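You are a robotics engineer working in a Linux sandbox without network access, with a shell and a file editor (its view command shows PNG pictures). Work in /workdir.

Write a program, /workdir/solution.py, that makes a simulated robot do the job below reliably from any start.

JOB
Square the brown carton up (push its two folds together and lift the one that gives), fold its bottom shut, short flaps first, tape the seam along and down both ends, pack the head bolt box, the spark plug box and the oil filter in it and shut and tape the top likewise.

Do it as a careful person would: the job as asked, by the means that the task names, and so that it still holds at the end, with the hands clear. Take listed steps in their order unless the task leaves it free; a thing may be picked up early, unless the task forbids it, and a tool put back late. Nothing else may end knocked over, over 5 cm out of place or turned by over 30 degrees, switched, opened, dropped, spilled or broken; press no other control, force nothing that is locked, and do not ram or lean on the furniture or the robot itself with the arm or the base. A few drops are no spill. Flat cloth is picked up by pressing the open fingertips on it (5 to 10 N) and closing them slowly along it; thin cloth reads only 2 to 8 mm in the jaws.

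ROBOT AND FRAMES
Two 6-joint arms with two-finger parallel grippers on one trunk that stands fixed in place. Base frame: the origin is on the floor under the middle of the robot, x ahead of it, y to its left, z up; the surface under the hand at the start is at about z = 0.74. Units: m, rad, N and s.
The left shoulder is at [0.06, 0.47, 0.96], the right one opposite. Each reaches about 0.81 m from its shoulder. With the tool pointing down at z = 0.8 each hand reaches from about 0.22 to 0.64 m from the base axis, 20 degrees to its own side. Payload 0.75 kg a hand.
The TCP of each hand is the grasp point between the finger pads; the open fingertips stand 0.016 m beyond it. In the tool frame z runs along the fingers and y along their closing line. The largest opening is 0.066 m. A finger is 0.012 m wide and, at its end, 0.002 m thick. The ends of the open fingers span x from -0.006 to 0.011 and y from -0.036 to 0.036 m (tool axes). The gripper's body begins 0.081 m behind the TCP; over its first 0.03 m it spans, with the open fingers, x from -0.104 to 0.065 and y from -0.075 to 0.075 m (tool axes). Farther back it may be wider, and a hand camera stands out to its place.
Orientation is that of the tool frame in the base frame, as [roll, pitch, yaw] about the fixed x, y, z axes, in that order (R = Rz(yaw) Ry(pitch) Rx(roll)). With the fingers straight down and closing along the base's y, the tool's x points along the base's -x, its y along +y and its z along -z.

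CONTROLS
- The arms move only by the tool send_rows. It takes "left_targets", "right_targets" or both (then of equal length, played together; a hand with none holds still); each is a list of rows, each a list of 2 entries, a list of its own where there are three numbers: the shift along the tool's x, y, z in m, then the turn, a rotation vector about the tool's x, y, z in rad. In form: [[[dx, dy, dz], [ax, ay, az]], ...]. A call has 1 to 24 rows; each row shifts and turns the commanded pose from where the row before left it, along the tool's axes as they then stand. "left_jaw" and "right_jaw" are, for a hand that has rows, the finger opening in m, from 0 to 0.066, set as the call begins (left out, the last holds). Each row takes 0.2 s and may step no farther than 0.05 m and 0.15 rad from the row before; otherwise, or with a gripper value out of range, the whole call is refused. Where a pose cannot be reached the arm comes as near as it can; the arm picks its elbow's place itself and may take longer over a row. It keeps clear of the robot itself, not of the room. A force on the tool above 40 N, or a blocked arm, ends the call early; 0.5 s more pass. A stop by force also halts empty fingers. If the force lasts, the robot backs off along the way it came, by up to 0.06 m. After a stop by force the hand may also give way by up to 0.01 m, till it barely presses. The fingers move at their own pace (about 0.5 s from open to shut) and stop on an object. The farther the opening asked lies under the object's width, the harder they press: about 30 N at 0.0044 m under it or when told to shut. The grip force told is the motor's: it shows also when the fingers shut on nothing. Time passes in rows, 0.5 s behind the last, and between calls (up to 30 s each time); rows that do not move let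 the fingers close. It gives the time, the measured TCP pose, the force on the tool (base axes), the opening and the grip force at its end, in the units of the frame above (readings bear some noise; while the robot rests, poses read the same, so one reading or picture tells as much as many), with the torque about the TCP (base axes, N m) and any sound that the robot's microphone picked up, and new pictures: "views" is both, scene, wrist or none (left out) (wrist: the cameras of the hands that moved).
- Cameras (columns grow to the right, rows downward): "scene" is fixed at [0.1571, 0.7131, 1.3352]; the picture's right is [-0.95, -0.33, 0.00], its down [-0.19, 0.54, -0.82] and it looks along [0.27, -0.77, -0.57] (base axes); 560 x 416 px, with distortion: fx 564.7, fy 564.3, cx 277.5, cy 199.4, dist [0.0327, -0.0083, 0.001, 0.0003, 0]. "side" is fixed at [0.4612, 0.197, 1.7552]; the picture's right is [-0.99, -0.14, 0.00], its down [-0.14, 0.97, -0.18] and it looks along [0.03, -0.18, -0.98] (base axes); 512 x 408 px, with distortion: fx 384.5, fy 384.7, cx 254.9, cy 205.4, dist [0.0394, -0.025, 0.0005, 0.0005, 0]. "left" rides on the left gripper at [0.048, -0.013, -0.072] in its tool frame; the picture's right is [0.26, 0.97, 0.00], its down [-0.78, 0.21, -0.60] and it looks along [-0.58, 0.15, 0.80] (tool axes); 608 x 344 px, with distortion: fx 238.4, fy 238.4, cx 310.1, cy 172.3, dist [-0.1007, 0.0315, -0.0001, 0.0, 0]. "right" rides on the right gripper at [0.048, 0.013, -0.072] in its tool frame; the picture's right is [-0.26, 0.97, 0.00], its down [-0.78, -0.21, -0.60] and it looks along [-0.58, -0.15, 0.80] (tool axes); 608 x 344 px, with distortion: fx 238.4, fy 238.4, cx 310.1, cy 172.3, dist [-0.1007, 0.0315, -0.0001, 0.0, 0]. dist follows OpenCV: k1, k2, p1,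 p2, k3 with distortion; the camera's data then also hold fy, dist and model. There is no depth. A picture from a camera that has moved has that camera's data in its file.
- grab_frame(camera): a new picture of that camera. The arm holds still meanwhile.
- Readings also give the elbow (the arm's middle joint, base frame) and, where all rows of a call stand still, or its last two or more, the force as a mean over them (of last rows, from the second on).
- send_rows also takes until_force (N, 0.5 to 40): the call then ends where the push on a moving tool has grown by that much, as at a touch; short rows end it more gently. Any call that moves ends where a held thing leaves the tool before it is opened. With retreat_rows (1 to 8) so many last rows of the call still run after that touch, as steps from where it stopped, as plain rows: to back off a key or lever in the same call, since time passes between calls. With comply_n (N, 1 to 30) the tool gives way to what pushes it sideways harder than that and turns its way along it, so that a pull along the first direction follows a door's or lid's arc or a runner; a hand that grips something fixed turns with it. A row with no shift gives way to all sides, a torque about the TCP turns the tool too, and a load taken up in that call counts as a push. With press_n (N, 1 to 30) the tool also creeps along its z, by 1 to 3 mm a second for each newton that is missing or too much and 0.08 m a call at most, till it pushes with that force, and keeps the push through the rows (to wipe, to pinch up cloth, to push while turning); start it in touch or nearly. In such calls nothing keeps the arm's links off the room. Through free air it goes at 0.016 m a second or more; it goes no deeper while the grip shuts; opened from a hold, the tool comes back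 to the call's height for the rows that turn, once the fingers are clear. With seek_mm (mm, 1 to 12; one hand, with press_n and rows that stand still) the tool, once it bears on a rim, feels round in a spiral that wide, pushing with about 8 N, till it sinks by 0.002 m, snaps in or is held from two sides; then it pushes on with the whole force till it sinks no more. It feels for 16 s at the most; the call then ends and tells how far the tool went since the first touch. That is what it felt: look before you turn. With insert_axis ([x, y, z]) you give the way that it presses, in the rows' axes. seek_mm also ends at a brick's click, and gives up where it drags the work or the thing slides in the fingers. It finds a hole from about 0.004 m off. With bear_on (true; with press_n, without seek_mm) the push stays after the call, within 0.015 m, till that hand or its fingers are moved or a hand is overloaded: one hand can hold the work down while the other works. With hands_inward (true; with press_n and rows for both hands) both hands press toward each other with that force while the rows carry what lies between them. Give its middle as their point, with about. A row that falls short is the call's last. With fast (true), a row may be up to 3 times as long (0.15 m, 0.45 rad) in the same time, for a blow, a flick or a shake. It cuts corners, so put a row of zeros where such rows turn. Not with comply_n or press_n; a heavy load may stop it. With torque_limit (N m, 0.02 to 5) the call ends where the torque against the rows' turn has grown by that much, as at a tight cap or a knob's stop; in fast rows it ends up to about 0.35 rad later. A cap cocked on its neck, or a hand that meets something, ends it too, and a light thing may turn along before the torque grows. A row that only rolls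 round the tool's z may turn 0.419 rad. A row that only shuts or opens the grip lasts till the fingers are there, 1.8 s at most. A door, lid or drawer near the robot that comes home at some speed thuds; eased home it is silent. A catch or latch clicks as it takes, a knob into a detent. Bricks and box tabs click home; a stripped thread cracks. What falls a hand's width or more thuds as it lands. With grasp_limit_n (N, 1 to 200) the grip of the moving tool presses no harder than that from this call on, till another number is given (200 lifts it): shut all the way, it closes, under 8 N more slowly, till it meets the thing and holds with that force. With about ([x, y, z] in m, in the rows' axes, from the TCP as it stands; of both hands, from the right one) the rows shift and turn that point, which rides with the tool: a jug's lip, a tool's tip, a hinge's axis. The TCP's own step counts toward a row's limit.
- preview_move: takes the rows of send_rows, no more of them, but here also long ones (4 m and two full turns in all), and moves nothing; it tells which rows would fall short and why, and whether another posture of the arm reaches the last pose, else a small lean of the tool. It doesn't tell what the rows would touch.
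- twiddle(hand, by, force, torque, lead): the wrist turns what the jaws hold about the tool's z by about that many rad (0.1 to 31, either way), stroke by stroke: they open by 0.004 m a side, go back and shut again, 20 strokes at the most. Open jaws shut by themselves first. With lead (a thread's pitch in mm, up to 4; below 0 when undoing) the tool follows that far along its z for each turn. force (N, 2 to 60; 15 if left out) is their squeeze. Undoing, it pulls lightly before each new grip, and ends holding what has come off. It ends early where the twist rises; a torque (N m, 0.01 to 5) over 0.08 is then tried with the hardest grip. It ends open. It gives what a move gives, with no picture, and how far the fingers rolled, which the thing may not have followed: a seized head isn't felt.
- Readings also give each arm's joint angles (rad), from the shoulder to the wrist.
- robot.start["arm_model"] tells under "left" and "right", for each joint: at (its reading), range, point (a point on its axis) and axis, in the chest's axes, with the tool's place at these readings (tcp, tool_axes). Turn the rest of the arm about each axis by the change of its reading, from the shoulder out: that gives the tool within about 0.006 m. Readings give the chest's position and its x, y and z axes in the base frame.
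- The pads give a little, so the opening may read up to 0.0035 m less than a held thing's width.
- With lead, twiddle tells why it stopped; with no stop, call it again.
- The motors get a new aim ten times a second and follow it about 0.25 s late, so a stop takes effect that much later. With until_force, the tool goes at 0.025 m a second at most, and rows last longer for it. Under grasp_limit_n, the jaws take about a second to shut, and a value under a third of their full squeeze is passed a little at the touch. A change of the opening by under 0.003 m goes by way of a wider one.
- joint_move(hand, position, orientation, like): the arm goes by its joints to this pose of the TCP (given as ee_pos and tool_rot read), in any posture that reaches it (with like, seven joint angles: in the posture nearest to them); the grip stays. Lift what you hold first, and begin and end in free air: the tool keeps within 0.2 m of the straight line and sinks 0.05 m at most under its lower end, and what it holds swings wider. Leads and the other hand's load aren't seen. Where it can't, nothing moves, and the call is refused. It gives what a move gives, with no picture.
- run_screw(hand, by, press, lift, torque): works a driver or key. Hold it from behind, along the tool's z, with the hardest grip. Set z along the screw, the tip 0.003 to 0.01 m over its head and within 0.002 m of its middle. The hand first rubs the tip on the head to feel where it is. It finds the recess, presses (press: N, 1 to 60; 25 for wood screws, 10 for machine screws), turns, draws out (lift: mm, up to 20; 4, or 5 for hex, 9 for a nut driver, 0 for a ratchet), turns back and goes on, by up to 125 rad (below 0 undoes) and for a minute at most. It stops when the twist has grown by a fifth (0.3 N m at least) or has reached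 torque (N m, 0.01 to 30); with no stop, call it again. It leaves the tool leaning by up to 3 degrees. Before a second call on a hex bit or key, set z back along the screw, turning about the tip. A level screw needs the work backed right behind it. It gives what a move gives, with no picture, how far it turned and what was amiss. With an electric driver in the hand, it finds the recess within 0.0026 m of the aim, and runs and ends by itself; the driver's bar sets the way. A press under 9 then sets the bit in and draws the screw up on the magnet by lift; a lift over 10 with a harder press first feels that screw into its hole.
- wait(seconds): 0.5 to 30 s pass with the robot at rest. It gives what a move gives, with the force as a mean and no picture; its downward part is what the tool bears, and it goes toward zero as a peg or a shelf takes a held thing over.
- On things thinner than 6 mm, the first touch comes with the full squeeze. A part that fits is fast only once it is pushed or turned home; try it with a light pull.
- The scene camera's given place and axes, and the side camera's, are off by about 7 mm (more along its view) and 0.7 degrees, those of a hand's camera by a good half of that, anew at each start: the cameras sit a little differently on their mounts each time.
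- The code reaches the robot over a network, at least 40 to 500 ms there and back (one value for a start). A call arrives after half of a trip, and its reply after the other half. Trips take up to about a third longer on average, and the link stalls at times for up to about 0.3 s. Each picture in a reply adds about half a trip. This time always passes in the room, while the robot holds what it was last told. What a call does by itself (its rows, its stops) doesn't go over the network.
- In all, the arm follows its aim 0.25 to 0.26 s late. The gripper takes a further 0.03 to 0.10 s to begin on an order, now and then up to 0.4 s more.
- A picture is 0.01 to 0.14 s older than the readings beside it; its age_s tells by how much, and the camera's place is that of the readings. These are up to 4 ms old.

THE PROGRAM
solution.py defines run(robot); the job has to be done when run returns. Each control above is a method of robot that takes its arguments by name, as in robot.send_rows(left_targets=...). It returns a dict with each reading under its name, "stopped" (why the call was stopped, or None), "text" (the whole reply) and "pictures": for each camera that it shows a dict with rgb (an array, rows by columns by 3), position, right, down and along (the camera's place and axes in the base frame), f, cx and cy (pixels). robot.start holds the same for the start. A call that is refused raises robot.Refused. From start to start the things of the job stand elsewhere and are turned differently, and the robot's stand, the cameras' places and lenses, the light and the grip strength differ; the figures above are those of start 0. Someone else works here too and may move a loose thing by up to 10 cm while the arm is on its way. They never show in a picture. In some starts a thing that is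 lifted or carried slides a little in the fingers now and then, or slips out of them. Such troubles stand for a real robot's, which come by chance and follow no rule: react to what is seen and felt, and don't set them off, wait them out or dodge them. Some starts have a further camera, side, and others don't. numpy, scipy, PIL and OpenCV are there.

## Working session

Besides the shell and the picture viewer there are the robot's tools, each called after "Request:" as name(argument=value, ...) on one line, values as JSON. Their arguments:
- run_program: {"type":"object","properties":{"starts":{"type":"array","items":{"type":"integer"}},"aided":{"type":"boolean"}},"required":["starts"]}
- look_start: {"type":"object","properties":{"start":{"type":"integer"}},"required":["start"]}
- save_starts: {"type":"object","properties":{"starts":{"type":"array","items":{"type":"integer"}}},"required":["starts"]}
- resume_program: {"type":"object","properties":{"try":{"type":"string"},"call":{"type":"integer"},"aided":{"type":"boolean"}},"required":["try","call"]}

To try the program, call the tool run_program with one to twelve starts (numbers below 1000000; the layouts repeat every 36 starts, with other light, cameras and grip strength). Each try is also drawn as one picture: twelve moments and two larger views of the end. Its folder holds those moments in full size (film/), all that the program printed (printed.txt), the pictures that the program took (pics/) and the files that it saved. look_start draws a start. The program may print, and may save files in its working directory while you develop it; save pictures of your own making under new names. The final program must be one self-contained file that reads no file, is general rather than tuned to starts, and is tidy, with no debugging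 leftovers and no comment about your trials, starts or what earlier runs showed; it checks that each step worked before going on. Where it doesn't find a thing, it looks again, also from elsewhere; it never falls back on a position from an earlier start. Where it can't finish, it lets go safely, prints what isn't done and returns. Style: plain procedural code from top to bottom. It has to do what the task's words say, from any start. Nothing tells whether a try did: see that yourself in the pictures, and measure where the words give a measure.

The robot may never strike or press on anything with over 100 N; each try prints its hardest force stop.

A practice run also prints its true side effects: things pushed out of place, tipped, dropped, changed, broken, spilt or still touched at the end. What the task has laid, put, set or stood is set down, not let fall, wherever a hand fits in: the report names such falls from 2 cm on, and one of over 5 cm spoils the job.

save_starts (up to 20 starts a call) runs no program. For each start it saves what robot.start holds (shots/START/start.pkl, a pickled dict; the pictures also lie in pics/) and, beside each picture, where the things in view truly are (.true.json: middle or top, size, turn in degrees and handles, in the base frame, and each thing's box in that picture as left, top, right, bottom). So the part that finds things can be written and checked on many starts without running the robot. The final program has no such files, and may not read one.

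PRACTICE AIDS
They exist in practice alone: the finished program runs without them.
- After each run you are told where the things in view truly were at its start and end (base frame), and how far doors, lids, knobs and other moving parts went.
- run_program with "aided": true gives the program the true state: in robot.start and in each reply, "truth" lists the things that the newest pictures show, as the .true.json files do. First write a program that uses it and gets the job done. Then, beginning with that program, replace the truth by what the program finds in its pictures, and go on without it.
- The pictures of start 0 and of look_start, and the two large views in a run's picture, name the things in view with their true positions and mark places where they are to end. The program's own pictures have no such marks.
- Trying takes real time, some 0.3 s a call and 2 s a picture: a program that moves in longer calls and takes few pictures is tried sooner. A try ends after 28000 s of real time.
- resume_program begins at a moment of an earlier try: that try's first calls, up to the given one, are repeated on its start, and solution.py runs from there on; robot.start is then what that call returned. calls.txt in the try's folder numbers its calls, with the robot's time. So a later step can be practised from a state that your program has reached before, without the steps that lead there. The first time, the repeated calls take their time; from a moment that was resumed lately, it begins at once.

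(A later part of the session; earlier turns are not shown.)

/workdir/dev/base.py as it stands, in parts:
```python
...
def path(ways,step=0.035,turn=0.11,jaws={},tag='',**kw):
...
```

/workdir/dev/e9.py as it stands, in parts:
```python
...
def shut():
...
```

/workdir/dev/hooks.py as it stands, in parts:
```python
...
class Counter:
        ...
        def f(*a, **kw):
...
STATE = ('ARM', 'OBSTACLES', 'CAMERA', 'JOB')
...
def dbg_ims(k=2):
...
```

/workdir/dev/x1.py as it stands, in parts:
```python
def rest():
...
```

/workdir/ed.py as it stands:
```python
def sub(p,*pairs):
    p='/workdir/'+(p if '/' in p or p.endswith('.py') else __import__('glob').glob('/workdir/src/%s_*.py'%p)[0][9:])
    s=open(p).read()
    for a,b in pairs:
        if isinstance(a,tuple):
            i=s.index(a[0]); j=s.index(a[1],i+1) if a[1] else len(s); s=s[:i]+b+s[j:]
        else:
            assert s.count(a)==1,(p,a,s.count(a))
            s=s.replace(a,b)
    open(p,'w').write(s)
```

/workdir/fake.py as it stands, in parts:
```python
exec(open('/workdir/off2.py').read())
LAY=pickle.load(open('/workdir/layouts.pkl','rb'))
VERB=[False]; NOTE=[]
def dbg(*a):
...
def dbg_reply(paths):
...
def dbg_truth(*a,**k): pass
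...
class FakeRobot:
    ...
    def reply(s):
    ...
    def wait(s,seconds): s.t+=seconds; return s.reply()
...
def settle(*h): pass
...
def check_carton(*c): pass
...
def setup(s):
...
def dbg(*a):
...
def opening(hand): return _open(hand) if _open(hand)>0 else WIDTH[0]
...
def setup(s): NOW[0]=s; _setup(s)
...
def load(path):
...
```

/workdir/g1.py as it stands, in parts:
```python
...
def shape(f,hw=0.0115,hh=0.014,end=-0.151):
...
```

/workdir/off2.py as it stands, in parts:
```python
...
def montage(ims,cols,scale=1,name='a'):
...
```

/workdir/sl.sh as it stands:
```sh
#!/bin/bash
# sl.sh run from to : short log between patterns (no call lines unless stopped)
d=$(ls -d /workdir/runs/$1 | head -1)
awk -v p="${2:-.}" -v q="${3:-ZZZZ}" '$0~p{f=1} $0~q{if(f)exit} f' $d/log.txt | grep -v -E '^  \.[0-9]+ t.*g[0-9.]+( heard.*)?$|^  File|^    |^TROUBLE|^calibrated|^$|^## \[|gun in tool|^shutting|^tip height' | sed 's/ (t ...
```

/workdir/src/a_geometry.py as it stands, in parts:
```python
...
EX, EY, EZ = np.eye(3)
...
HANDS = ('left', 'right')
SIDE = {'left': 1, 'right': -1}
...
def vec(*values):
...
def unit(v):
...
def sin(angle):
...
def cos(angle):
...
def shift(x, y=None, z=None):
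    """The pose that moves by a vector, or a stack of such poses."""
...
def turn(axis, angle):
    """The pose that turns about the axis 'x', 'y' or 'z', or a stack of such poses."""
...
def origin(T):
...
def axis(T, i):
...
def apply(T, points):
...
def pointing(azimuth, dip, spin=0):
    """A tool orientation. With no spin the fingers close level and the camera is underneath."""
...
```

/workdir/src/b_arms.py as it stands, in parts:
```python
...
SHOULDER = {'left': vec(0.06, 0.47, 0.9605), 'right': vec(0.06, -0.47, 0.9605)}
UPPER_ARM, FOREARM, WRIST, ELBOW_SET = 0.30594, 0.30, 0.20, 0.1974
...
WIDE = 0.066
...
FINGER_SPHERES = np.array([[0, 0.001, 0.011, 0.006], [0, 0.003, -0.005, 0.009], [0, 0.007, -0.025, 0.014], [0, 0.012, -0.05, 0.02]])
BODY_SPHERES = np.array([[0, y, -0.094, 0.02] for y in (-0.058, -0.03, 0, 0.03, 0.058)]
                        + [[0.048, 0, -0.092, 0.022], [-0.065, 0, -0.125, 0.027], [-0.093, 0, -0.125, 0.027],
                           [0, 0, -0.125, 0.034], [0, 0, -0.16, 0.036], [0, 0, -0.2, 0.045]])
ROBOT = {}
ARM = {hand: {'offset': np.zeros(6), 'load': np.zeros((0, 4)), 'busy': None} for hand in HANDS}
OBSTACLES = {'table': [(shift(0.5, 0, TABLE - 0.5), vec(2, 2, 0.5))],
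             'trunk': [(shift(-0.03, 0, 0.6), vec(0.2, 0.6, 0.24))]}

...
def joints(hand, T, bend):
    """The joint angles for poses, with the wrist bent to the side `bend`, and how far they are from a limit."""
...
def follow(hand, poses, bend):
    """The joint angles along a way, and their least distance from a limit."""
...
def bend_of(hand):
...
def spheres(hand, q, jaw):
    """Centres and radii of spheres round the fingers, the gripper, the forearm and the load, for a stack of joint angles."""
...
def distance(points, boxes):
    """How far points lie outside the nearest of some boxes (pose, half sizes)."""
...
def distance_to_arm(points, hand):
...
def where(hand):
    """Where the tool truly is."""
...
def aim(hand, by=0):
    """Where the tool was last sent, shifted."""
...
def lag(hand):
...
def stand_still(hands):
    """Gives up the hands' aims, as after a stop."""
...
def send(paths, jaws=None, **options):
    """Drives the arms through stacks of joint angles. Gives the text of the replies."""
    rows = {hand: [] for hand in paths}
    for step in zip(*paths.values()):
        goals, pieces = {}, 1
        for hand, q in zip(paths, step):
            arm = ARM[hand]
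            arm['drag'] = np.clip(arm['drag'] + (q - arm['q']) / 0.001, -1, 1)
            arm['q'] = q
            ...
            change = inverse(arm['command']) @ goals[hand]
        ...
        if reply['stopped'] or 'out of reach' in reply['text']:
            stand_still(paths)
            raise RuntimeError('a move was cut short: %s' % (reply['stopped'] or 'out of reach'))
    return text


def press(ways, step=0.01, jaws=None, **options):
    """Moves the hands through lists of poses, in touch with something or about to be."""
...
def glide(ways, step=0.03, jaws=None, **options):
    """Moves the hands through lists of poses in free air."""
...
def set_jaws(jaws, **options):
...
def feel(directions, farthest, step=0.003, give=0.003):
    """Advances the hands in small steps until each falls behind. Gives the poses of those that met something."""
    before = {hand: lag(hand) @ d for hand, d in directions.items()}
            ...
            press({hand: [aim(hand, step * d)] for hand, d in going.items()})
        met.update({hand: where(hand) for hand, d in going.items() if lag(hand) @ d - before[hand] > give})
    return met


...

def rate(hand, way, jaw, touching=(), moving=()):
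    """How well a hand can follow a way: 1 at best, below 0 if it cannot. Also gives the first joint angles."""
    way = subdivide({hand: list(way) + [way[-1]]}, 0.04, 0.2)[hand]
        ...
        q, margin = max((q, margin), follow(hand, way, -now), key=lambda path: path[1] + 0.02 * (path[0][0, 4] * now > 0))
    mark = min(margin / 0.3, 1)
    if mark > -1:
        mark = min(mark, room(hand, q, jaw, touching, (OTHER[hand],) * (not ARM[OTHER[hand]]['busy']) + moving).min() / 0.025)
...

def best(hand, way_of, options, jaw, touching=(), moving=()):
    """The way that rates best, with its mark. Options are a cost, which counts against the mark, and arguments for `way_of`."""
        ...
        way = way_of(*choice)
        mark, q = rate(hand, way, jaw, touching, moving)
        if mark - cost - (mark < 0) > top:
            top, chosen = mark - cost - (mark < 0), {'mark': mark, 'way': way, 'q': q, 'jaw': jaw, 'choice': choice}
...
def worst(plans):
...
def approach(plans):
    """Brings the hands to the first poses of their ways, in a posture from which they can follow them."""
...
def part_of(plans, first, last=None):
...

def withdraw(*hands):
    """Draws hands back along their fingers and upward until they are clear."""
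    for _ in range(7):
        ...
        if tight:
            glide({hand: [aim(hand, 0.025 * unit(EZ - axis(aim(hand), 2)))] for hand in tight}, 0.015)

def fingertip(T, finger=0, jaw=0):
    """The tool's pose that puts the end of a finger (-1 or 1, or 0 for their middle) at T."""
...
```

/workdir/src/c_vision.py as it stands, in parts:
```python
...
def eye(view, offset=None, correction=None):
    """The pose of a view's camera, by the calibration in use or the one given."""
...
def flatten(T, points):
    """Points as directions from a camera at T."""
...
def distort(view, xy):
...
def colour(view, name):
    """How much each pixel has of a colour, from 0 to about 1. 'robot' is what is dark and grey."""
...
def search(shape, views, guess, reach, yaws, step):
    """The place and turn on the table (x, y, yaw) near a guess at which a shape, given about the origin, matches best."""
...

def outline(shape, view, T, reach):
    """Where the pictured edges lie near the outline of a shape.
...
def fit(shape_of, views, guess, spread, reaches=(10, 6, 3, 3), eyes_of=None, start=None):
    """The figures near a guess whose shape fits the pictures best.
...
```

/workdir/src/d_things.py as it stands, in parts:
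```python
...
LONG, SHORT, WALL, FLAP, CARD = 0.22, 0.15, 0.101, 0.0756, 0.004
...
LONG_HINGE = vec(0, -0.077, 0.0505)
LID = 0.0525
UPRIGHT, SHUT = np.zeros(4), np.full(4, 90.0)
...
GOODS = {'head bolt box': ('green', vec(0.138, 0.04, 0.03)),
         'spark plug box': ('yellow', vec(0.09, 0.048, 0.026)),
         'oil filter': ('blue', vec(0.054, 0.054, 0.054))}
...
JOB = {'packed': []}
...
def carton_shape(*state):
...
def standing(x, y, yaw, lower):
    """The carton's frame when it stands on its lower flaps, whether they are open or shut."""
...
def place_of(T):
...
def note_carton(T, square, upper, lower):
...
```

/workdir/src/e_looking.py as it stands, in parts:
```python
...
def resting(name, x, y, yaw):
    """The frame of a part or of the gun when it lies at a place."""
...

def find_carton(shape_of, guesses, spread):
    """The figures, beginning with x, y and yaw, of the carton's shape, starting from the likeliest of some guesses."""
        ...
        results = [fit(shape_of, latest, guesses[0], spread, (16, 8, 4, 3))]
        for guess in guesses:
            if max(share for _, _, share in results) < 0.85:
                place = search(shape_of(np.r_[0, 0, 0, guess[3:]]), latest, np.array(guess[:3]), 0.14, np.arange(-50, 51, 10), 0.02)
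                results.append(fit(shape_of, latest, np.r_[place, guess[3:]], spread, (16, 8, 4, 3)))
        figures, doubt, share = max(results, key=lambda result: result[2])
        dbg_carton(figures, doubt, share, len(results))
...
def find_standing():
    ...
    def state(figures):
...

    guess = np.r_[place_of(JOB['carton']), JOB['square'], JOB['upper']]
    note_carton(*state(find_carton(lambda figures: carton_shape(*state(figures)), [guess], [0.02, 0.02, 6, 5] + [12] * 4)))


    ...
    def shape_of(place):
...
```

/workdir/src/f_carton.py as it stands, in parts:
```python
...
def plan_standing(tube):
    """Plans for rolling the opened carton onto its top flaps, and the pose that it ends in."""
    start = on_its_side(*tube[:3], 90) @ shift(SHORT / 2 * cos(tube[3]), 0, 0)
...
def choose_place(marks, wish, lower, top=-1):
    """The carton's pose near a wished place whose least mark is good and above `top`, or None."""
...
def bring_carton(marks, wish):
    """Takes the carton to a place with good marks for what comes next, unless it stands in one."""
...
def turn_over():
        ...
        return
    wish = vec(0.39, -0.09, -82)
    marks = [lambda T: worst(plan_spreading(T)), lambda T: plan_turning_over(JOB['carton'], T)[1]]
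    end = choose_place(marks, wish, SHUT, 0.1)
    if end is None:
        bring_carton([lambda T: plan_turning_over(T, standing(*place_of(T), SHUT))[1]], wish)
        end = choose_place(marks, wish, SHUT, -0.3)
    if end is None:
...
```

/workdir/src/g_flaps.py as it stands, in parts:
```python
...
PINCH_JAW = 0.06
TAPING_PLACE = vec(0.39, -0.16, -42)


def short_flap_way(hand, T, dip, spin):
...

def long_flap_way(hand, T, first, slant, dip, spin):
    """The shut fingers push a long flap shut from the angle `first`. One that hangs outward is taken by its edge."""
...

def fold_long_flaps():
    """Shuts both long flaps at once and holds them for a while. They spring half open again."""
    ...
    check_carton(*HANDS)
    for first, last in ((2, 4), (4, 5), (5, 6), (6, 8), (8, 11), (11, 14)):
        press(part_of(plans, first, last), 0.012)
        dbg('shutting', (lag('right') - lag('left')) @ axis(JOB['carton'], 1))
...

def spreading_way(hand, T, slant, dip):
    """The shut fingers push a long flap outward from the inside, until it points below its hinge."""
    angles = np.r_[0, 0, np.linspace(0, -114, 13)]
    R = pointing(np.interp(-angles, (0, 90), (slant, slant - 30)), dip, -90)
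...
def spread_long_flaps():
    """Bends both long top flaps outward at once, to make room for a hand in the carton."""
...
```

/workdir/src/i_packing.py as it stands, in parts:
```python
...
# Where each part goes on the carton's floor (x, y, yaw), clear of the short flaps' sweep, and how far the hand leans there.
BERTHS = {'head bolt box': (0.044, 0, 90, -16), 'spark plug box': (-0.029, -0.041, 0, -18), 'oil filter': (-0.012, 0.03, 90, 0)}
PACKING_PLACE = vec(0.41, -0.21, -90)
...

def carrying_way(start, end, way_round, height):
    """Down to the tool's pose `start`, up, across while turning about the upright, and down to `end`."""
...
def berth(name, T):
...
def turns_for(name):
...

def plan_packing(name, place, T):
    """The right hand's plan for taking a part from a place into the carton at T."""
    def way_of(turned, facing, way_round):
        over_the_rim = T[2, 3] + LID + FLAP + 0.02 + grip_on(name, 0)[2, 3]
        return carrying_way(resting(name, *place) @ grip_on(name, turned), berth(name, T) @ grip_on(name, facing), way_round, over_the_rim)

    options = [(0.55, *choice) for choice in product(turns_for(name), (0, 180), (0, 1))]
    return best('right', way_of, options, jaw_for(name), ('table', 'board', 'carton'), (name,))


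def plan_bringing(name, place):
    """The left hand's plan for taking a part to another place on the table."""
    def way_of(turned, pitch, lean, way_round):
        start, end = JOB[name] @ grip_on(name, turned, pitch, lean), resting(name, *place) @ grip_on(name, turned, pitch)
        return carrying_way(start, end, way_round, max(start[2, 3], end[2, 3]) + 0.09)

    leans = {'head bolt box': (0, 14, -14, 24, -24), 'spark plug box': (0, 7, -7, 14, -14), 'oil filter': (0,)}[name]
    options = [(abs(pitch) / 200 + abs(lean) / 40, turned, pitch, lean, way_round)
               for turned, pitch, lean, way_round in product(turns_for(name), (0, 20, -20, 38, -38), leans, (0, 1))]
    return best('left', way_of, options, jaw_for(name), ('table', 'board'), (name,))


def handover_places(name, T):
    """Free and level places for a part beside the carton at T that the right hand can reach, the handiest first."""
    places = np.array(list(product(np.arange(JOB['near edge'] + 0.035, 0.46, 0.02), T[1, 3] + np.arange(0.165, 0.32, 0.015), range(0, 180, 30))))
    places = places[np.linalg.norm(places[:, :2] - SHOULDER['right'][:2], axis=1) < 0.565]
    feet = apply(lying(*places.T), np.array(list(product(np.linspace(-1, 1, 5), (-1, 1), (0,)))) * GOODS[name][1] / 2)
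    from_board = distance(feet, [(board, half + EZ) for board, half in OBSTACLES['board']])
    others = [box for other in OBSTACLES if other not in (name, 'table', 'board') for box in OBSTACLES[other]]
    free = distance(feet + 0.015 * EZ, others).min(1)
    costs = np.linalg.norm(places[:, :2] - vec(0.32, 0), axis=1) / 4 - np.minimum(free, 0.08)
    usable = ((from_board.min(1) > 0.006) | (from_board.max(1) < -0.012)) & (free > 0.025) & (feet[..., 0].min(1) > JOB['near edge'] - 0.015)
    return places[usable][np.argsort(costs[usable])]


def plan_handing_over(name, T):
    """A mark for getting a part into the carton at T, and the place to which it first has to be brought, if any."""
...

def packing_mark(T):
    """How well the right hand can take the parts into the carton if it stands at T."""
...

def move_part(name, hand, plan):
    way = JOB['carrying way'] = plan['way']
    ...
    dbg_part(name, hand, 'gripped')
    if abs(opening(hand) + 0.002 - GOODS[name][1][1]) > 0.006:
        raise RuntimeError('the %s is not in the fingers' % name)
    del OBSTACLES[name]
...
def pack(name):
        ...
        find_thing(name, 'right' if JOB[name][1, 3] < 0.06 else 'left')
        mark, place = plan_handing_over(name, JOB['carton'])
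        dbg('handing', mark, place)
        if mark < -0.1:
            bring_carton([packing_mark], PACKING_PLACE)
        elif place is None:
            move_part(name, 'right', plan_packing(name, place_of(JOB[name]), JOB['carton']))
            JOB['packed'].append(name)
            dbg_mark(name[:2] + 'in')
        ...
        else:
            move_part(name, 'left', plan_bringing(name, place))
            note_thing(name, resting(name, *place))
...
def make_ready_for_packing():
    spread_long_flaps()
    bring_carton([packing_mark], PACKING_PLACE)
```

```bash
cd /workdir
cp -r src src_077; cat > /tmp/e.py <<'E'
exec(open('/workdir/ed.py').read())
sub('b',
("""'trunk': [(shift(-0.03, 0, 0.6), vec(0.2, 0.6, 0.24))]}""","""'trunk': [(shift(-0.03, 0, 0.6), vec(0.205, 0.6, 0.245))]}"""),
("""            stand_still(paths)
            raise RuntimeError('a move was cut short: %s' % (reply['stopped'] or 'out of reach'))
""","""            stand_still(paths)
            if 'left the tool' not in (reply['stopped'] or '') or any(len(arm['load']) for arm in ARM.values()):
                raise RuntimeError('a move was cut short: %s' % (reply['stopped'] or 'out of reach'))
            done = 1 + sum(np.abs(path - ARM[hand]['q']).max(1) for hand, path in paths.items()).argmin()
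            return text + send({hand: path[done:] for hand, path in paths.items()}, **options)
"""),
('''    """Drives the arms through stacks of joint angles. Gives the text of the replies."""''',
 '''    """Drives the arms through stacks of joint angles. Gives the text of the replies.

    A pinched crease that gives way stops the arms like a thing that is lost; they then go on.
    """'''),
('''    """Advances the hands in small steps until each falls behind. Gives the poses of those that met something."""''',
 '''    """Advances the hands in small steps until each falls behind or is pushed back. Gives the poses of those that met something."""'''),
("""        met.update({hand: where(hand) for hand, d in going.items() if lag(hand) @ d - before[hand] > give})
""","""        met.update({hand: where(hand) for hand, d in going.items()
                    if lag(hand) @ d - before[hand] > give or d @ ROBOT['reply'][hand + '_ft_force'] < -17})
"""),
('''def rate(hand, way, jaw, touching=(), moving=()):
    """How well a hand can follow a way: 1 at best, below 0 if it cannot. Also gives the first joint angles."""''',
'''def rate(hand, way, jaw, touching=(), moving=(), bent=0):
    """How well a hand can follow a way with its elbow `bent` by so many rad: 1 at best, below 0 if it cannot.

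    Also gives the first joint angles.
    """'''),
("    mark = min(margin / 0.3, 1)\n","    mark = min(margin / 0.3, (q[:, 2].min() - ELBOW_SET - bent) / 0.15, 1)\n"),
("def best(hand, way_of, options, jaw, touching=(), moving=()):","def best(hand, way_of, options, jaw, touching=(), moving=(), bent=0):"),
("rate(hand, way, jaw, touching, moving)\n        if mark - cost","rate(hand, way, jaw, touching, moving, bent)\n        if mark - cost"),
('''def withdraw(*hands):
    """Draws hands back along their fingers and upward until they are clear."""''',
'''def way_out(hand):
    """A step upward: back along the fingers, unless the trunk or the end of a joint is in the way."""
    T = aim(hand)
    steps = shift(0.025 * unit(EZ + np.array([-axis(T, 2), 0 * EZ, EX, unit(SHOULDER[hand] - origin(T))]))) @ T
    q, margin = joints(hand, steps, bend_of(hand))
    centres, radii = spheres(hand, q, 0)
    free = (distance(centres, OBSTACLES['trunk']) - radii).min(1)
    return steps[np.minimum(np.minimum(margin / 0.05, free / 0.005), 1).argmax()]


def withdraw(*hands):
    """Draws hands back and up until they are clear."""'''),
("glide({hand: [aim(hand, 0.025 * unit(EZ - axis(aim(hand), 2)))] for hand in tight}, 0.015)","glide({hand: [way_out(hand)] for hand in tight}, 0.015)"),
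)
sub('c',
("def outline(shape, view, T, reach):",'''def cover(shape, views):
    """By how many pixels the brown within a shape's picture outweighs the rest."""
    total = 0
    for view in views:
        inside = np.zeros(view['rgb'].shape[:2], np.uint8)
        for pixels in distort(view, flatten(eye(view), np.array([corners for _, corners in shape]))):
            cv2.fillConvexPoly(inside, cv2.convexHull(pixels.round().astype(np.int32)), 1)
        total += (2 * colour(view, 'brown')[inside > 0] - 1) @ (1 - colour(view, 'robot')[inside > 0])
    return total


def outline(shape, view, T, reach):'''))
sub('e',
("def find_carton(shape_of, guesses, spread):",'''def scan_flaps(shape_of, views, figures):
    """The figures with the flaps' angles, if they hold any, set one by one to where they cover most card."""
    for k in range(len(figures) - 1, 3, -1):
        tries = [np.r_[figures[:k], angle, figures[k + 1:]] for angle in (figures[k], *range(-75 if k > 5 else 0, 100, 15))]
        figures = max(tries, key=lambda other: cover(shape_of(other), views) - 10 * abs(other[k] - figures[k]))
    return figures


def find_carton(shape_of, guesses, spread):'''),
("""        for guess in guesses:
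            if max(share for _, _, share in results) < 0.85:
                place = search(shape_of(np.r_[0, 0, 0, guess[3:]]), latest, np.array(guess[:3]), 0.14, np.arange(-50, 51, 10), 0.02)
                results.append(fit(shape_of, latest, np.r_[place, guess[3:]], spread, (16, 8, 4, 3)))
""","""        results.append(fit(shape_of, latest, scan_flaps(shape_of, latest, results[0][0]), spread, (16, 8, 4, 3)))
        for guess in guesses:
            figures = np.array(guess, float)
            for _ in range(2):
                if max(share for _, _, share in results) < 0.85:
                    place = search(shape_of(np.r_[0, 0, 0, figures[3:]]), latest, np.array(guess[:3]), 0.14, np.arange(-50, 51, 10), 0.02)
                    figures = scan_flaps(shape_of, latest, np.r_[place, figures[3:]])
                    results.append(fit(shape_of, latest, figures, spread, (16, 8, 4, 3)))
"""),
("""    guess = np.r_[place_of(JOB['carton']), JOB['square'], JOB['upper']]
    note_carton(*state(find_carton(lambda figures: carton_shape(*state(figures)), [guess], [0.02, 0.02, 6, 5] + [12] * 4)))
""","""    guesses = [np.r_[place_of(JOB['carton']), JOB['square'], JOB['upper'][:2], longs] for longs in (JOB['upper'][2:], (0, 0), (-60, 0))]
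    note_carton(*state(find_carton(lambda figures: carton_shape(*state(figures)), guesses, [0.02, 0.02, 6, 5] + [12] * 4)))
"""))
E
python3 /tmp/e.py; cat > t1.py <<'E'
exec(open('/workdir/off2.py').read())
def dbg_carton(figures,doubt,share,n): print('   ->',figures,'share %.2f'%share,'fits',n)
def dbg_fit(*a): pass
for run,mark,place,upper in (('077_start1','s8',(0.392,-0.169,-44.7),(90,89,53,53)),('077_start23','s4',(0.329,-0.155,-74),(0,0,0,0)),('077_start12','s7',(0.432,-0.21,-91),(0,0,-65,-65)),('077_start2','s4',(0.39,-0.12,-60),(0,0,-65,-65))):
    st=pickle.load(open(f'runs/{run}/mark_{mark}.pkl','rb'))
    for k in STATE: globals()[k].clear(); globals()[k].update(st[k])
    V=pickle.load(open(f'runs/{run}/views.pkl','rb'))
    sc=[i for i,v in enumerate(V) if v['name']=='scene' and i>=2 and {V[i-1]['name'],V[i-2]['name']}==set(HANDS)]
    for i in sc[-3:]:
        T=V[i]['truth'] or {}; 
        print(run,V[i]['n'],' '.join('%s=%d'%(n[13:].replace(' top flap',''),t['now']) for n,t in sorted(T.items()) if 'top flap' in n))
        note_carton(standing(*place,SHUT),91,upper,SHUT)
        vs={v['name']:dict(v,colours={}) for v in V[i-2:i+1]}
        look=lambda hand,*a,**k: vs[hand]; take=lambda n: vs[n]
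        for h in HANDS: ARM[h]['busy']=None
        t=time.time()
        try: find_standing()
        except RuntimeError as e: print(e)
        print('   %.1f s'%(time.time()-t))
E
OMP_NUM_THREADS=1 timeout 550 python3 t1.py
```

```text
077_start1 831 back=-4 front=-65 left=91 right=87
   -> [  0.415  -0.129 -42.593  92.37   90.235  80.654  -5.951 -65.712] share 0.87 fits 2
   0.5 s
077_start1 836 back=-4 front=-65 left=91 right=87
   -> [  0.416  -0.129 -42.726  91.936  90.886  91.93   -5.475 -65.706] share 0.91 fits 3
   1.0 s
077_start1 841 back=-4 front=-65 left=91 right=87
   -> [  0.415  -0.129 -42.692  92.438  92.017  80.01   -5.89  -65.876] share 0.88 fits 2
   0.5 s
077_start23 549 back=-53 front=-53 left=-1 right=0
   -> [  0.302  -0.157 -62.634  91.551   4.838  -0.176 -49.101 -49.722] share 0.87 fits 3
   0.9 s
077_start23 554 back=-53 front=-53 left=-1 right=0
   -> [  0.3    -0.158 -61.529  91.553   1.537  -0.56  -57.273 -56.378] share 0.66 fits 8
   -> [  0.3    -0.158 -61.529  91.553   1.537  -0.56  -57.273 -56.378] share 0.66 fits 8
   -> [  0.3    -0.158 -61.529  91.553   1.537  -0.56  -57.273 -56.378] share 0.66 fits 8
   -> [  0.3    -0.158 -61.529  91.553   1.537  -0.56  -57.273 -56.378] share 0.66 fits 8
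the carton was not found as it should be
   16.3 s
077_start23 559 back=-53 front=-53 left=-1 right=0
   -> [  0.302  -0.158 -62.461  91.283   4.156   0.502 -52.815 -49.344] share 0.85 fits 3
   0.9 s
077_start12 744 back=-61 front=-5 left=-2 right=0
   -> [  0.432  -0.21  -91.047  90.294  -2.36    1.834 -59.04   -4.83 ] share 0.88 fits 2
   0.5 s
077_start2 546 front=-16 left=-1 right=0
   -> [   0.415   -0.186 -100.013   92.321   -1.312    0.372    7.399  -16.181] share 0.61 fits 8
   -> [   0.415   -0.186 -100.013   92.321   -1.312    0.372    7.399  -16.181] share 0.61 fits 8
   -> [   0.415   -0.186 -100.013   92.321   -1.312    0.372    7.399  -16.181] share 0.61 fits 8
   -> [   0.415   -0.186 -100.013   92.321   -1.312    0.372    7.399  -16.181] share 0.61 fits 8
the carton was not found as it should be
   15.1 s
077_start2 562 back=-46 front=-16 left=-1 right=0
   -> [  0.332  -0.133 -59.092  91.279   0.049  -0.052 -45.082 -16.636] share 0.94 fits 3
   1.0 s
077_start2 572 front=-16 left=-1 right=0
   -> [  0.334  -0.129 -60.558  93.237   0.042   0.359   0.    -14.37 ] share 0.63 fits 8
   -> [  0.334  -0.129 -60.558  93.237   0.042   0.359   0.    -14.37 ] share 0.63 fits 8
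   -> [  0.334  -0.129 -60.558  93.237   0.042   0.359   0.    -14.37 ] share 0.63 fits 8
   -> [  0.334  -0.129 -60.558  93.237   0.042   0.359   0.    -14.37 ] share 0.63 fits 8
the carton was not found as it should be
   14.3 s
```

```bash
cd /workdir; cat > t2.py <<'E'
exec(open('/workdir/off2.py').read())
ims=[]
for run,mark,n,fig in (('077_start2','s4',572,(0.334,-0.129,-60.5,92,0,0,-46,-16)),('077_start23','s4',554,(0.301,-0.158,-62.4,92,0,0,-53,-53))):
    st=pickle.load(open(f'runs/{run}/mark_{mark}.pkl','rb'))
    for k in STATE: globals()[k].clear(); globals()[k].update(st[k])
    V=pickle.load(open(f'runs/{run}/views.pkl','rb'))
    i=[i for i,v in enumerate(V) if v['n']==n][0]
    vs=[dict(v,colours={}) for v in V[i-2:i+1]]
    print([(v['name'],v['n']) for v in vs])
    sh=lambda f: carton_shape(standing(*f[:3],SHUT),f[3],f[4:],SHUT)
    print(fit(sh,vs,fig,[0.02,0.02,6,5]+[12]*4,(16,8,4,3)))
    ims+=dbg_ims(1)
montage(ims,3,0.75)
E
python3 t2.py
```

```text
[('left', 570), ('right', 571), ('scene', 572)]
(array([  0.333,  -0.13 , -59.404,  93.456,  -0.665,   0.884, -45.961, -14.402]), array([0.   , 0.   , 0.225, 0.227, 0.276, 1.027, 0.365, 0.663]), np.float64(0.6019900497512438))
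[('left', 551), ('right', 553), ('scene', 554)]
(array([  0.3  ,  -0.157, -61.683,  91.296,  -1.092,  -1.173, -57.315, -56.186]), array([0.   , 0.   , 0.287, 0.438, 0.492, 0.601, 1.607, 0.426]), np.float64(0.6380597014925373))
```

View /workdir/v/a.png

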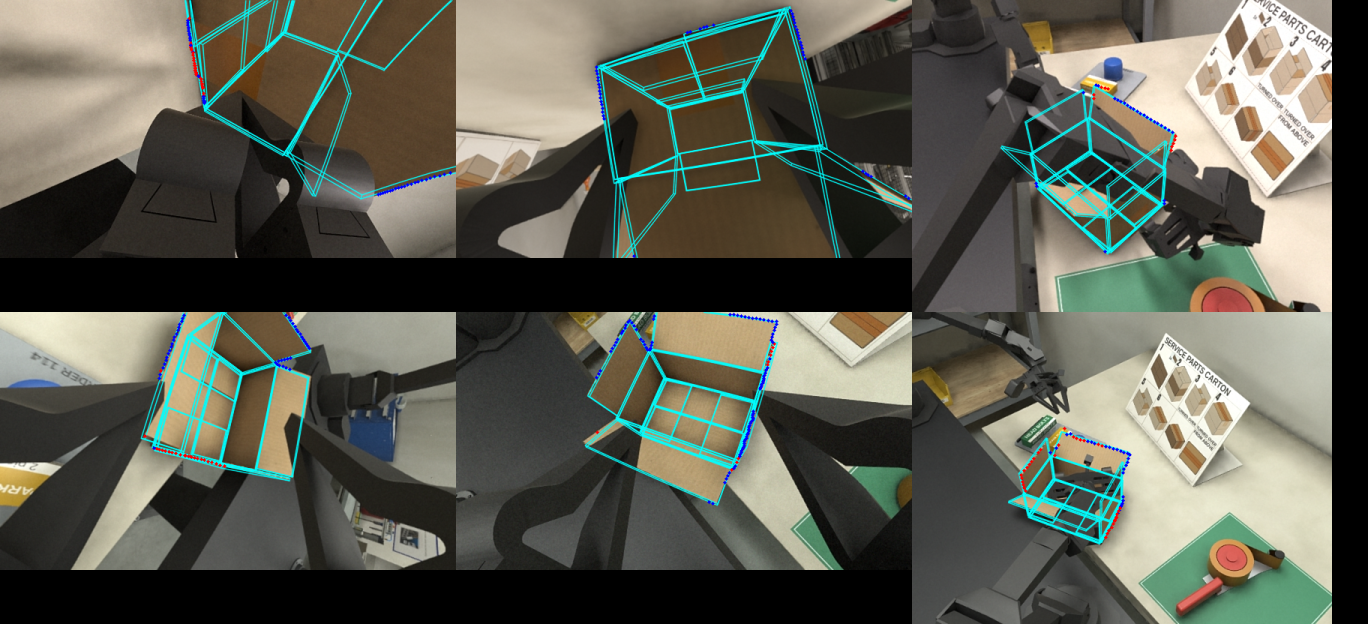

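```bash
cd /workdir; cat > /tmp/e.py <<'E'
exec(open('/workdir/ed.py').read())
sub('g',
(("def long_flap_way(","def fold_long_flaps():"),'''def long_flap_way(hand, T, slant, dip, spin):
    """The shut fingers push a long flap shut, in step with the other. One that hangs outward is wedged up by its edge."""
    first = np.minimum(JOB['upper'][2:], 30)
    angles = np.maximum(np.r_[[first.min()] * 3, np.linspace(first.min(), 0, 4)[1:] * (first.min() < 0), np.linspace(max(first.min(), 0), 90, 12)[1:]],
                        first[int(hand == 'left')])
    bent = np.maximum(angles, 0)
    R = pointing(slant, dip, spin)
    normals = np.column_stack([0 * bent, cos(bent), sin(bent)])
    off = CARD / 2 + np.abs(normals @ R[:3, :2]) @ vec(0.006, 0.002) + np.r_[0.03, 0.024, np.zeros(len(angles) - 2)]
    short_of_edge = np.interp(angles, (-25, 5, 60, 90), (0.032, 0.0136, 0.0136, 0.0256))
    edges = FLAP * np.column_stack([0 * bent, -sin(angles), cos(angles)])
    tips = edges - short_of_edge[:, None] * np.column_stack([0 * bent, -sin(bent), cos(bent)]) + off[:, None] * normals
    tips[0, 2] += 0.07
    return fingertip(T @ turn('z', 90 - 90 * SIDE[hand]) @ shift(LONG_HINGE * vec(1, -1, 1) + tips) @ R)


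def plan_long_flaps(T):
    options = [(abs(slant + 20) / 150 + (dip - 42) / 100, slant, dip, spin) for slant in (-20, -12, -32) for dip in (42, 52) for spin in (90, -90)]
    return {hand: best(hand, lambda *choice: long_flap_way(hand, T, *choice), options, 0, (), ('carton',)) for hand in HANDS}


'''),
("""    for first, last in ((2, 4), (4, 5), (5, 6), (6, 8), (8, 11), (11, 14)):
""","""    press(part_of(plans, 2, 6), 0.01)
    dbg_truth('raised')
    for first, last in ((6, 7), (7, 8), (8, 9), (9, 11), (11, 14), (14, 17)):
"""),
(("\n\ndef spreading_way(",None),'''
def steadying_way(T, along, dip, spin):
    """The right hand's fingers come down astride the far long flap."""
    flap = T @ shift(LONG_HINGE * vec(1, -1, 1))
    grip = origin(turn('x', JOB['upper'][3]) @ shift(along, 0, FLAP - 0.033))
    return fingertip(flap @ shift(grip + np.outer((0.11, 0.06, 0, -0.006), EZ)) @ pointing(180, dip, spin))


def spreading_way(T, slant, dip):
    """The left hand's shut fingers push the near long flap outward from the inside, until it points below its hinge.

    While they push sideways they are sent farther, as both arms give.
    """
    angles = np.r_[0, 0, np.linspace(0, -114, 13)]
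    R = pointing(np.interp(-angles, (0, 90), (-slant, 30 - slant)), dip, 90)
    tips = origin(turn('x', -angles) @ shift(0, 0.008 + np.r_[0.016, 0.016, np.zeros(13)], 0.055))
    tips[:, 1] -= np.interp(-angles, (0, 45, 114), (0, 0.016, 0.006))
    tips[0, 2] += 0.07
    return fingertip(T @ shift(LONG_HINGE + tips) @ R)


def plan_spreading(T):
    steadying = [(abs(along - 0.03) * 3 + abs(dip - 60) / 100, along, dip, spin) for along in (0.03, 0.055) for dip in (60, 45, 75) for spin in (0, 180)]
    spreading = [(abs(slant - 20) / 150 + abs(dip - 60) / 100, slant, dip) for slant in (20, 10, 30) for dip in (60, 52, 68)]
    return {'right': best('right', lambda *choice: steadying_way(T, *choice), steadying, 0.04, (), ('carton',)),
            'left': best('left', lambda *choice: spreading_way(T, *choice), spreading, 0, (), ('carton',))}


def spread_near_flap():
    """Bends the near long flap outward, to make room for a hand in the carton, which is held by its far flap meanwhile."""
    for _ in range(3):
        if JOB['upper'][2] < -50:
            return
        bring_carton([lambda T: worst(plan_spreading(T))], SPREADING_PLACE)
        plans = plan_spreading(JOB['carton'])
        approach(plans)
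        check_carton(*HANDS)
        glide(part_of(plans, 1, 2), 0.015)
        glide({'right': plans['right']['way'][2:3]}, 0.012)
        set_jaws({'right': 0})
        press({'right': plans['right']['way'][3:]})
        dbg_truth('steadied')
        way = plans['left']['way']
        press({'left': way[2:8]}, 0.01)
        dbg_reply(HANDS); dbg_truth('spreading')
        press({'left': way[8:]}, 0.01)
        settle('left')
        dbg_reply(HANDS); dbg_truth('spread')
        wait(20)
        glide({'left': [*way[-2:6:-1], shift(0.07 * EZ) @ way[7]]}, 0.015)
        set_jaws({'right': 0.04})
        glide({'right': plans['right']['way'][1::-1]}, 0.015)
        note_carton(JOB['carton'], JOB['square'], [*JOB['upper'][:2], -65, JOB['upper'][3]], JOB['lower'])
        withdraw(*HANDS)
        find_standing()
'''),
("TAPING_PLACE = vec(0.39, -0.16, -42)\n","TAPING_PLACE = vec(0.39, -0.16, -42)\nSPREADING_PLACE = vec(0.40, -0.13, -82)\n"))
sub('f',("    wish = vec(0.39, -0.09, -82)\n",""),
("    end = choose_place(marks, wish, SHUT, 0.1)","    end = choose_place(marks, SPREADING_PLACE, SHUT, 0.1)"),
("SHUT))[1]], wish)\n        end = choose_place(marks, wish, SHUT, -0.3)","SHUT))[1]], SPREADING_PLACE)\n        end = choose_place(marks, SPREADING_PLACE, SHUT, -0.3)"))
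sub('i',
(("BERTHS = ","def carrying_way("),'''BERTHS = {'head bolt box': (0.044, 0, 90, -16), 'spark plug box': (-0.029, -0.041, 0, -18), 'oil filter': (-0.012, 0.024, 90, 0)}
PACKING_PLACE = vec(0.41, -0.21, -90)

# With a straighter elbow than this (rad), a loaded arm's force reading runs into its limit.
LADEN_ELBOW = 0.36


def grip_on(name, turned, pitch=0, lean=0):
    """The tool's pose in a part's frame, with the fingers across its width. Fingers that lean tip the part as they shut."""
    height = GOODS[name][1][2] * (0.4 if name == 'oil filter' else 0.25)
    return fingertip(shift(0, 0, height + 0.012 * abs(sin(lean))) @ turn('x', lean) @ pointing(turned, 90 - pitch))


def jaw_for(name):
    return min(GOODS[name][1][1] + 0.015, WIDE)


'''),
(("def plan_packing(","def handover_places("),'''def plan_packing(name, place, T):
    """The right hand's plan for taking a part from a place into the carton at T."""
    def way_of(turned, facing, pitch, way_round):
        over_the_rim = T[2, 3] + LID + FLAP + 0.02 + grip_on(name, 0)[2, 3]
        start, end = resting(name, *place) @ grip_on(name, turned, pitch), berth(name, T) @ grip_on(name, facing, pitch)
        return carrying_way(start, end, way_round, over_the_rim)

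    ends = [(facing, pitch) for facing in (0, 180) for pitch in (0, 8, -8, 16, -16)
            if rate('right', [berth(name, T) @ grip_on(name, facing, pitch)], jaw_for(name), ('table', 'carton'))[0] > -0.1]
    options = [(0.55, turned, *end, way_round) for end in ends or [(0, 0)] for turned in turns_for(name) for way_round in (0, 1)]
    return best('right', way_of, options, jaw_for(name), ('table', 'board', 'carton'), (name,), LADEN_ELBOW)


def left_grips(name):
    """The left hand's handiest grips on a part where it lies. For one that lies far off the hand comes slantwise and askew."""
    skews, leans = {'head bolt box': ((0, 13, -13, 25, -25), (0, 7, -7, 14, -14)),
                    'spark plug box': ((0, 10, -10), (0, 7, -7, 14, -14)), 'oil filter': ((0,), (0,))}[name]
    grips = []
    for turned, skew, pitch, lean in product(turns_for(name), skews, (0, 20, -20, 38, -38), leans):
        way = shift(0, 0, vec(0.09, 0)) @ JOB[name] @ grip_on(name, turned + skew, pitch, lean)
        cost = abs(skew) / 80 + abs(pitch) / 300 + abs(lean) / 50
        grips.append((rate('left', way, WIDE, ('table', 'board'), (name,), LADEN_ELBOW)[0] - cost, cost, turned, skew, pitch, lean))
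    return [grip[1:] for grip in sorted(grips, reverse=True)[:8]]


def plan_bringing(name, place, grips):
    """The left hand's plan for taking a part to another place on the table."""
    def way_of(turned, skew, pitch, lean, round_end, way_round):
        start, end = JOB[name] @ grip_on(name, turned + skew, pitch, lean), resting(name, *place) @ grip_on(name, round_end, pitch)
        return carrying_way(start, end, way_round, max(start[2, 3], end[2, 3]) + 0.08)

    options = [(*grip, round_end, way_round) for grip in grips for round_end in (0, 180) for way_round in (0, 1)]
    return best('left', way_of, options, WIDE, ('table', 'board'), (name,), LADEN_ELBOW)


'''),
(("def plan_handing_over(","def packing_mark("),'''def plan_next_move(name):
    """A mark for getting a part into the carton, the hand that has to move it next, that hand's plan, and the place to which it goes first."""
    T = JOB['carton']
    plan = plan_packing(name, place_of(JOB[name]), T)
    top, grips = (plan['mark'] + 0.15, 'right', plan, None), None
    for tried, place in enumerate(handover_places(name, T)[:50]):
        if top[0] > 0.4 - tried / 120:
            break
        mark = plan_packing(name, place, T)['mark'] + 0.1
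        if mark > top[0]:
            grips = grips or left_grips(name)
            plan = plan_bringing(name, place, grips)
            top = max(top, (min(mark - 0.1, plan['mark']), 'left', plan, place), key=lambda option: option[0])
    return top


'''),
("""    if abs(opening(hand) + 0.002 - GOODS[name][1][1]) > 0.006:
""","""    if not 0.02 < opening(hand) < plan['jaw'] - 0.003:
"""),
("""        mark, place = plan_handing_over(name, JOB['carton'])
        dbg('handing', mark, place)
        if mark < -0.1:
            bring_carton([packing_mark], PACKING_PLACE)
        elif place is None:
            move_part(name, 'right', plan_packing(name, place_of(JOB[name]), JOB['carton']))
""","""        mark, hand, plan, place = plan_next_move(name)
        dbg('handing', mark, place)
        if mark < -0.1:
            bring_carton([packing_mark], PACKING_PLACE)
        elif hand == 'right':
            move_part(name, hand, plan)
"""),
("move_part(name, 'left', plan_bringing(name, place))","move_part(name, hand, plan)"),
("    spread_long_flaps()\n","    spread_near_flap()\n"))
E
python3 /tmp/e.py; cat > f7.py <<'E'
exec(open('/workdir/fake.py').read())
VERB[0]=True
setup(0); JOB.pop('tube'); note_carton(standing(0.40,-0.13,-82,SHUT),90,UPRIGHT,SHUT)
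for x in (0.36,0.40,0.44):
  for y in (-0.07,-0.13,-0.19):
    o=''
    for yaw in (-66,-82,-98):
        p=plan_spreading(standing(x,y,yaw,SHUT)); o+=' | R%.1f%s L%.1f%s'%(p['right']['mark'],p['right']['choice'],p['left']['mark'],p['left']['choice'])
    print(x,y,o)
T=JOB['carton']; p=plan_spreading(T)
for h in HANDS:
    q,_=follow(h,p[h]['way'],1 if p[h]['q'][4]>0 else -1); P=q
    c,r=spheres(h,q,p[h]['jaw']); body=slice(8,19)
    print(h,'carton room',np.round((distance(c[:,body],OBSTACLES['carton'])-r[body]).min(1)*1000))
    if h=='left': ql=q
    else: ARM['right']['q']=q[-1]; ARM['right']['jaw']=0
c,r=spheres('left',ql,0); print('arms',np.round((distance_to_arm(c,'right')-r).min(1)*1000))
note_carton(standing(0.41,-0.21,-90,SHUT),90,[0,0,-62,-3],SHUT); T=JOB['carton']
for n in GOODS:
    print(n,[(f,pi,round(rate('right',[berth(n,T)@grip_on(n,f,pi)],jaw_for(n),('table','carton'))[0],2)) for f in (0,180) for pi in (0,8,-8,16,-16)])
E
python3 f7.py
```

```text
0.36 -0.07  | R1.0[0.03, 60, 0] L1.0[20, 60] | R1.0[0.03, 60, 0] L1.0[20, 60] | R1.0[0.03, 60, 0] L1.0[30, 60]
0.36 -0.13  | R1.0[0.03, 60, 0] L0.7[30, 52] | R1.0[0.03, 60, 0] L0.8[10, 60] | R1.0[0.03, 60, 0] L0.6[20, 52]
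0.36 -0.19  | R1.0[0.03, 60, 0] L-1.1[20, 52] | R1.0[0.03, 60, 0] L-0.9[10, 52] | R1.0[0.03, 60, 0] L-1.1[10, 52]
0.4 -0.07  | R1.0[0.03, 45, 0] L1.0[20, 60] | R1.0[0.03, 60, 0] L1.0[20, 60] | R1.0[0.03, 60, 0] L1.0[20, 60]
0.4 -0.13  | R1.0[0.03, 60, 0] L0.8[20, 52] | R1.0[0.03, 60, 0] L1.0[10, 52] | R1.0[0.03, 60, 0] L0.5[10, 52]
0.4 -0.19  | R1.0[0.03, 60, 0] L-1.3[10, 52] | R1.0[0.03, 60, 0] L-1.3[10, 52] | R1.0[0.03, 60, 0] L-1.6[10, 52]
0.44 -0.07  | R-0.9[0.03, 45, 0] L1.0[10, 60] | R1.0[0.055, 60, 0] L1.0[10, 60] | R1.0[0.03, 60, 0] L0.7[10, 60]
0.44 -0.13  | R0.7[0.03, 45, 0] L-0.0[10, 52] | R1.0[0.03, 60, 0] L-0.5[10, 52] | R1.0[0.03, 60, 0] L-1.0[10, 52]
0.44 -0.19  | R1.0[0.03, 60, 0] L-1.7[10, 52] | R1.0[0.03, 60, 0] L-1.8[10, 52] | R1.0[0.03, 60, 0] L-2.1[10, 52]
left carton room [84. 14. 14. 12. 12. 19. 31. 31. 27. 24. 22. 22. 20. 16. 13.]
right carton room [126.  76.  19.  14.]
arms [ 56.  74.  84.  97. 110. 125. 137. 146. 151. 154. 156. 158. 158. 158. 156.]
head bolt box [(0, 0, np.float64(-0.63)), (0, 8, np.float64(-0.84)), (0, -8, np.float64(-0.97)), (0, 16, np.float64(-0.77)), (0, -16, np.float64(-0.25)), (180, 0, np.float64(0.24)), (180, 8, np.float64(-0.35)), (180, -8, np.float64(-0.42)), (180, 16, np.float64(-0.91)), (180, -16, np.float64(-1.02))]
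spark plug box [(0, 0, np.float64(0.2)), (0, 8, np.float64(-0.14)), (0, -8, np.float64(0.01)), (0, 16, np.float64(-0.68)), (0, -16, np.float64(-0.65)), (180, 0, np.float64(-0.76)), (180, 8, np.float64(-0.74)), (180, -8, np.float64(-1.12)), (180, 16, np.float64(0.14)), (180, -16, np.float64(-0.43))]
oil filter [(0, 0, np.float64(-0.82)), (0, 8, np.float64(-0.67)), (0, -8, np.float64(-0.04)), (0, 16, np.float64(-0.56)), (0, -16, np.float64(-0.75)), (180, 0, np.float64(-0.69)), (180, 8, np.float64(-0.63)), (180, -8, np.float64(-0.06)), (180, 16, np.float64(-0.75)), (180, -16, np.float64(-0.38))]
```

```bash
cd /workdir; sed -i 's/SPREADING_PLACE = vec(0.40, -0.13, -82)/SPREADING_PLACE = vec(0.39, -0.09, -82)/' src/g_flaps.py; cat > f7.py <<'E'
exec(open('/workdir/fake.py').read())
setup(0); JOB.pop('tube')
note_carton(standing(0.41,-0.21,-90,SHUT),90,[0,0,-62,-3],SHUT); T=JOB['carton']
def clear(W,jaw):
    W=shift(0,0,vec(0,0.03,0.06,0.09,0.12))@W
    finger=FINGER_SPHERES+vec(0,jaw/2,0,0); S=BODY_SPHERES
    b=(distance(apply(W,S[:,:3]),OBSTACLES['carton'])-S[:,3]).min()
    F=np.vstack([finger,finger*vec(1,-1,1,1)]); f=(distance(apply(W,F[:,:3]),[x for k,x in enumerate(OBSTACLES['carton']) if k%3<2])-F[:,3]).min()
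    return b,f
R=[]
for y,x,h,az,pitch in product((0.018,0.024,0.03),(-0.012,-0.02),(0.022,0.03),range(0,360,10),range(0,21,4)):
    W=T@shift(x,y,2*CARD-LID)@fingertip(shift(0,0,h)@pointing(az,90-pitch))
    R.append((*clear(W,0.066),x,y,h,az,pitch))
for h in (0.022,0.03):
  for y in (0.018,0.024,0.03):
    for r in sorted([r for r in R if r[4]==h and r[3]==y],key=lambda r:-min(r[0],r[1]+0.005))[:3]: print(np.round(np.array(r)*[1000,1000,1000,1000,1000,1,1]))
for n,(x0,y0,yaw,l0) in list(BERTHS.items())[:2]:
    R=[]
    for dy,lean,f,pitch in product((0,) if yaw else (0,0.004),range(-22,23,4),(0,180),range(-8,9,4)):
        BERTHS[n]=(x0,y0+dy,yaw,lean); R.append((*clear(berth(n,T)@grip_on(n,f,pitch),jaw_for(n)),dy,lean,f,pitch))
    for r in sorted(R,key=lambda r:-min(r[0],r[1]+0.005))[:5]: print(n,np.round(np.array(r)*[1000,1000,1000,1,1,1]))
E
python3 f7.py
```

```text
[ 12.  17. -12.  18.  22. 140.  20.]
[ 12.  17. -20.  18.  22. 140.  20.]
[ 12.  17. -12.  18.  22.  40.  20.]
[  7.  11. -12.  24.  22.  40.  20.]
[  7.  11. -12.  24.  22. 140.  20.]
[  7.  11. -20.  24.  22. 140.  20.]
[  2.   5. -12.  30.  22.  40.  20.]
[  2.   5. -12.  30.  22. 140.  20.]
[  2.   5. -20.  30.  22.  40.  20.]
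[ 16.  17. -12.  18.  30. 140.  20.]
[ 16.  17. -20.  18.  30. 140.  20.]
[ 12.  25. -12.  18.  30. 130.  20.]
[ 11.  11. -12.  24.  30.  40.  20.]
[ 11.  11. -12.  24.  30. 140.  20.]
[ 11.  11. -20.  24.  30. 140.  20.]
[  7.   5. -12.  30.  30.  40.  20.]
[  7.   5. -12.  30.  30. 140.  20.]
[  7.   5. -20.  30.  30. 140.  20.]
head bolt box [  6.  20.   0. -10. 180.   0.]
head bolt box [  6.  25.   0. -14. 180.   0.]
head bolt box [  6.  31.   0. -18. 180.   0.]
head bolt box [  6.  37.   0. -22. 180.   0.]
head bolt box [  1.  20.   0. -10. 180.  -4.]
spark plug box [  1.  -1.   4. -18.   0.  -4.]
spark plug box [  1.  -1.   4. -18.   0.   4.]
spark plug box [  1.  -1.   4. -18.   0.   0.]
spark plug box [  0.  -1.   4. -18.   0.  -8.]
spark plug box [  5.  -5.   0. -18.   0.   0.]
```

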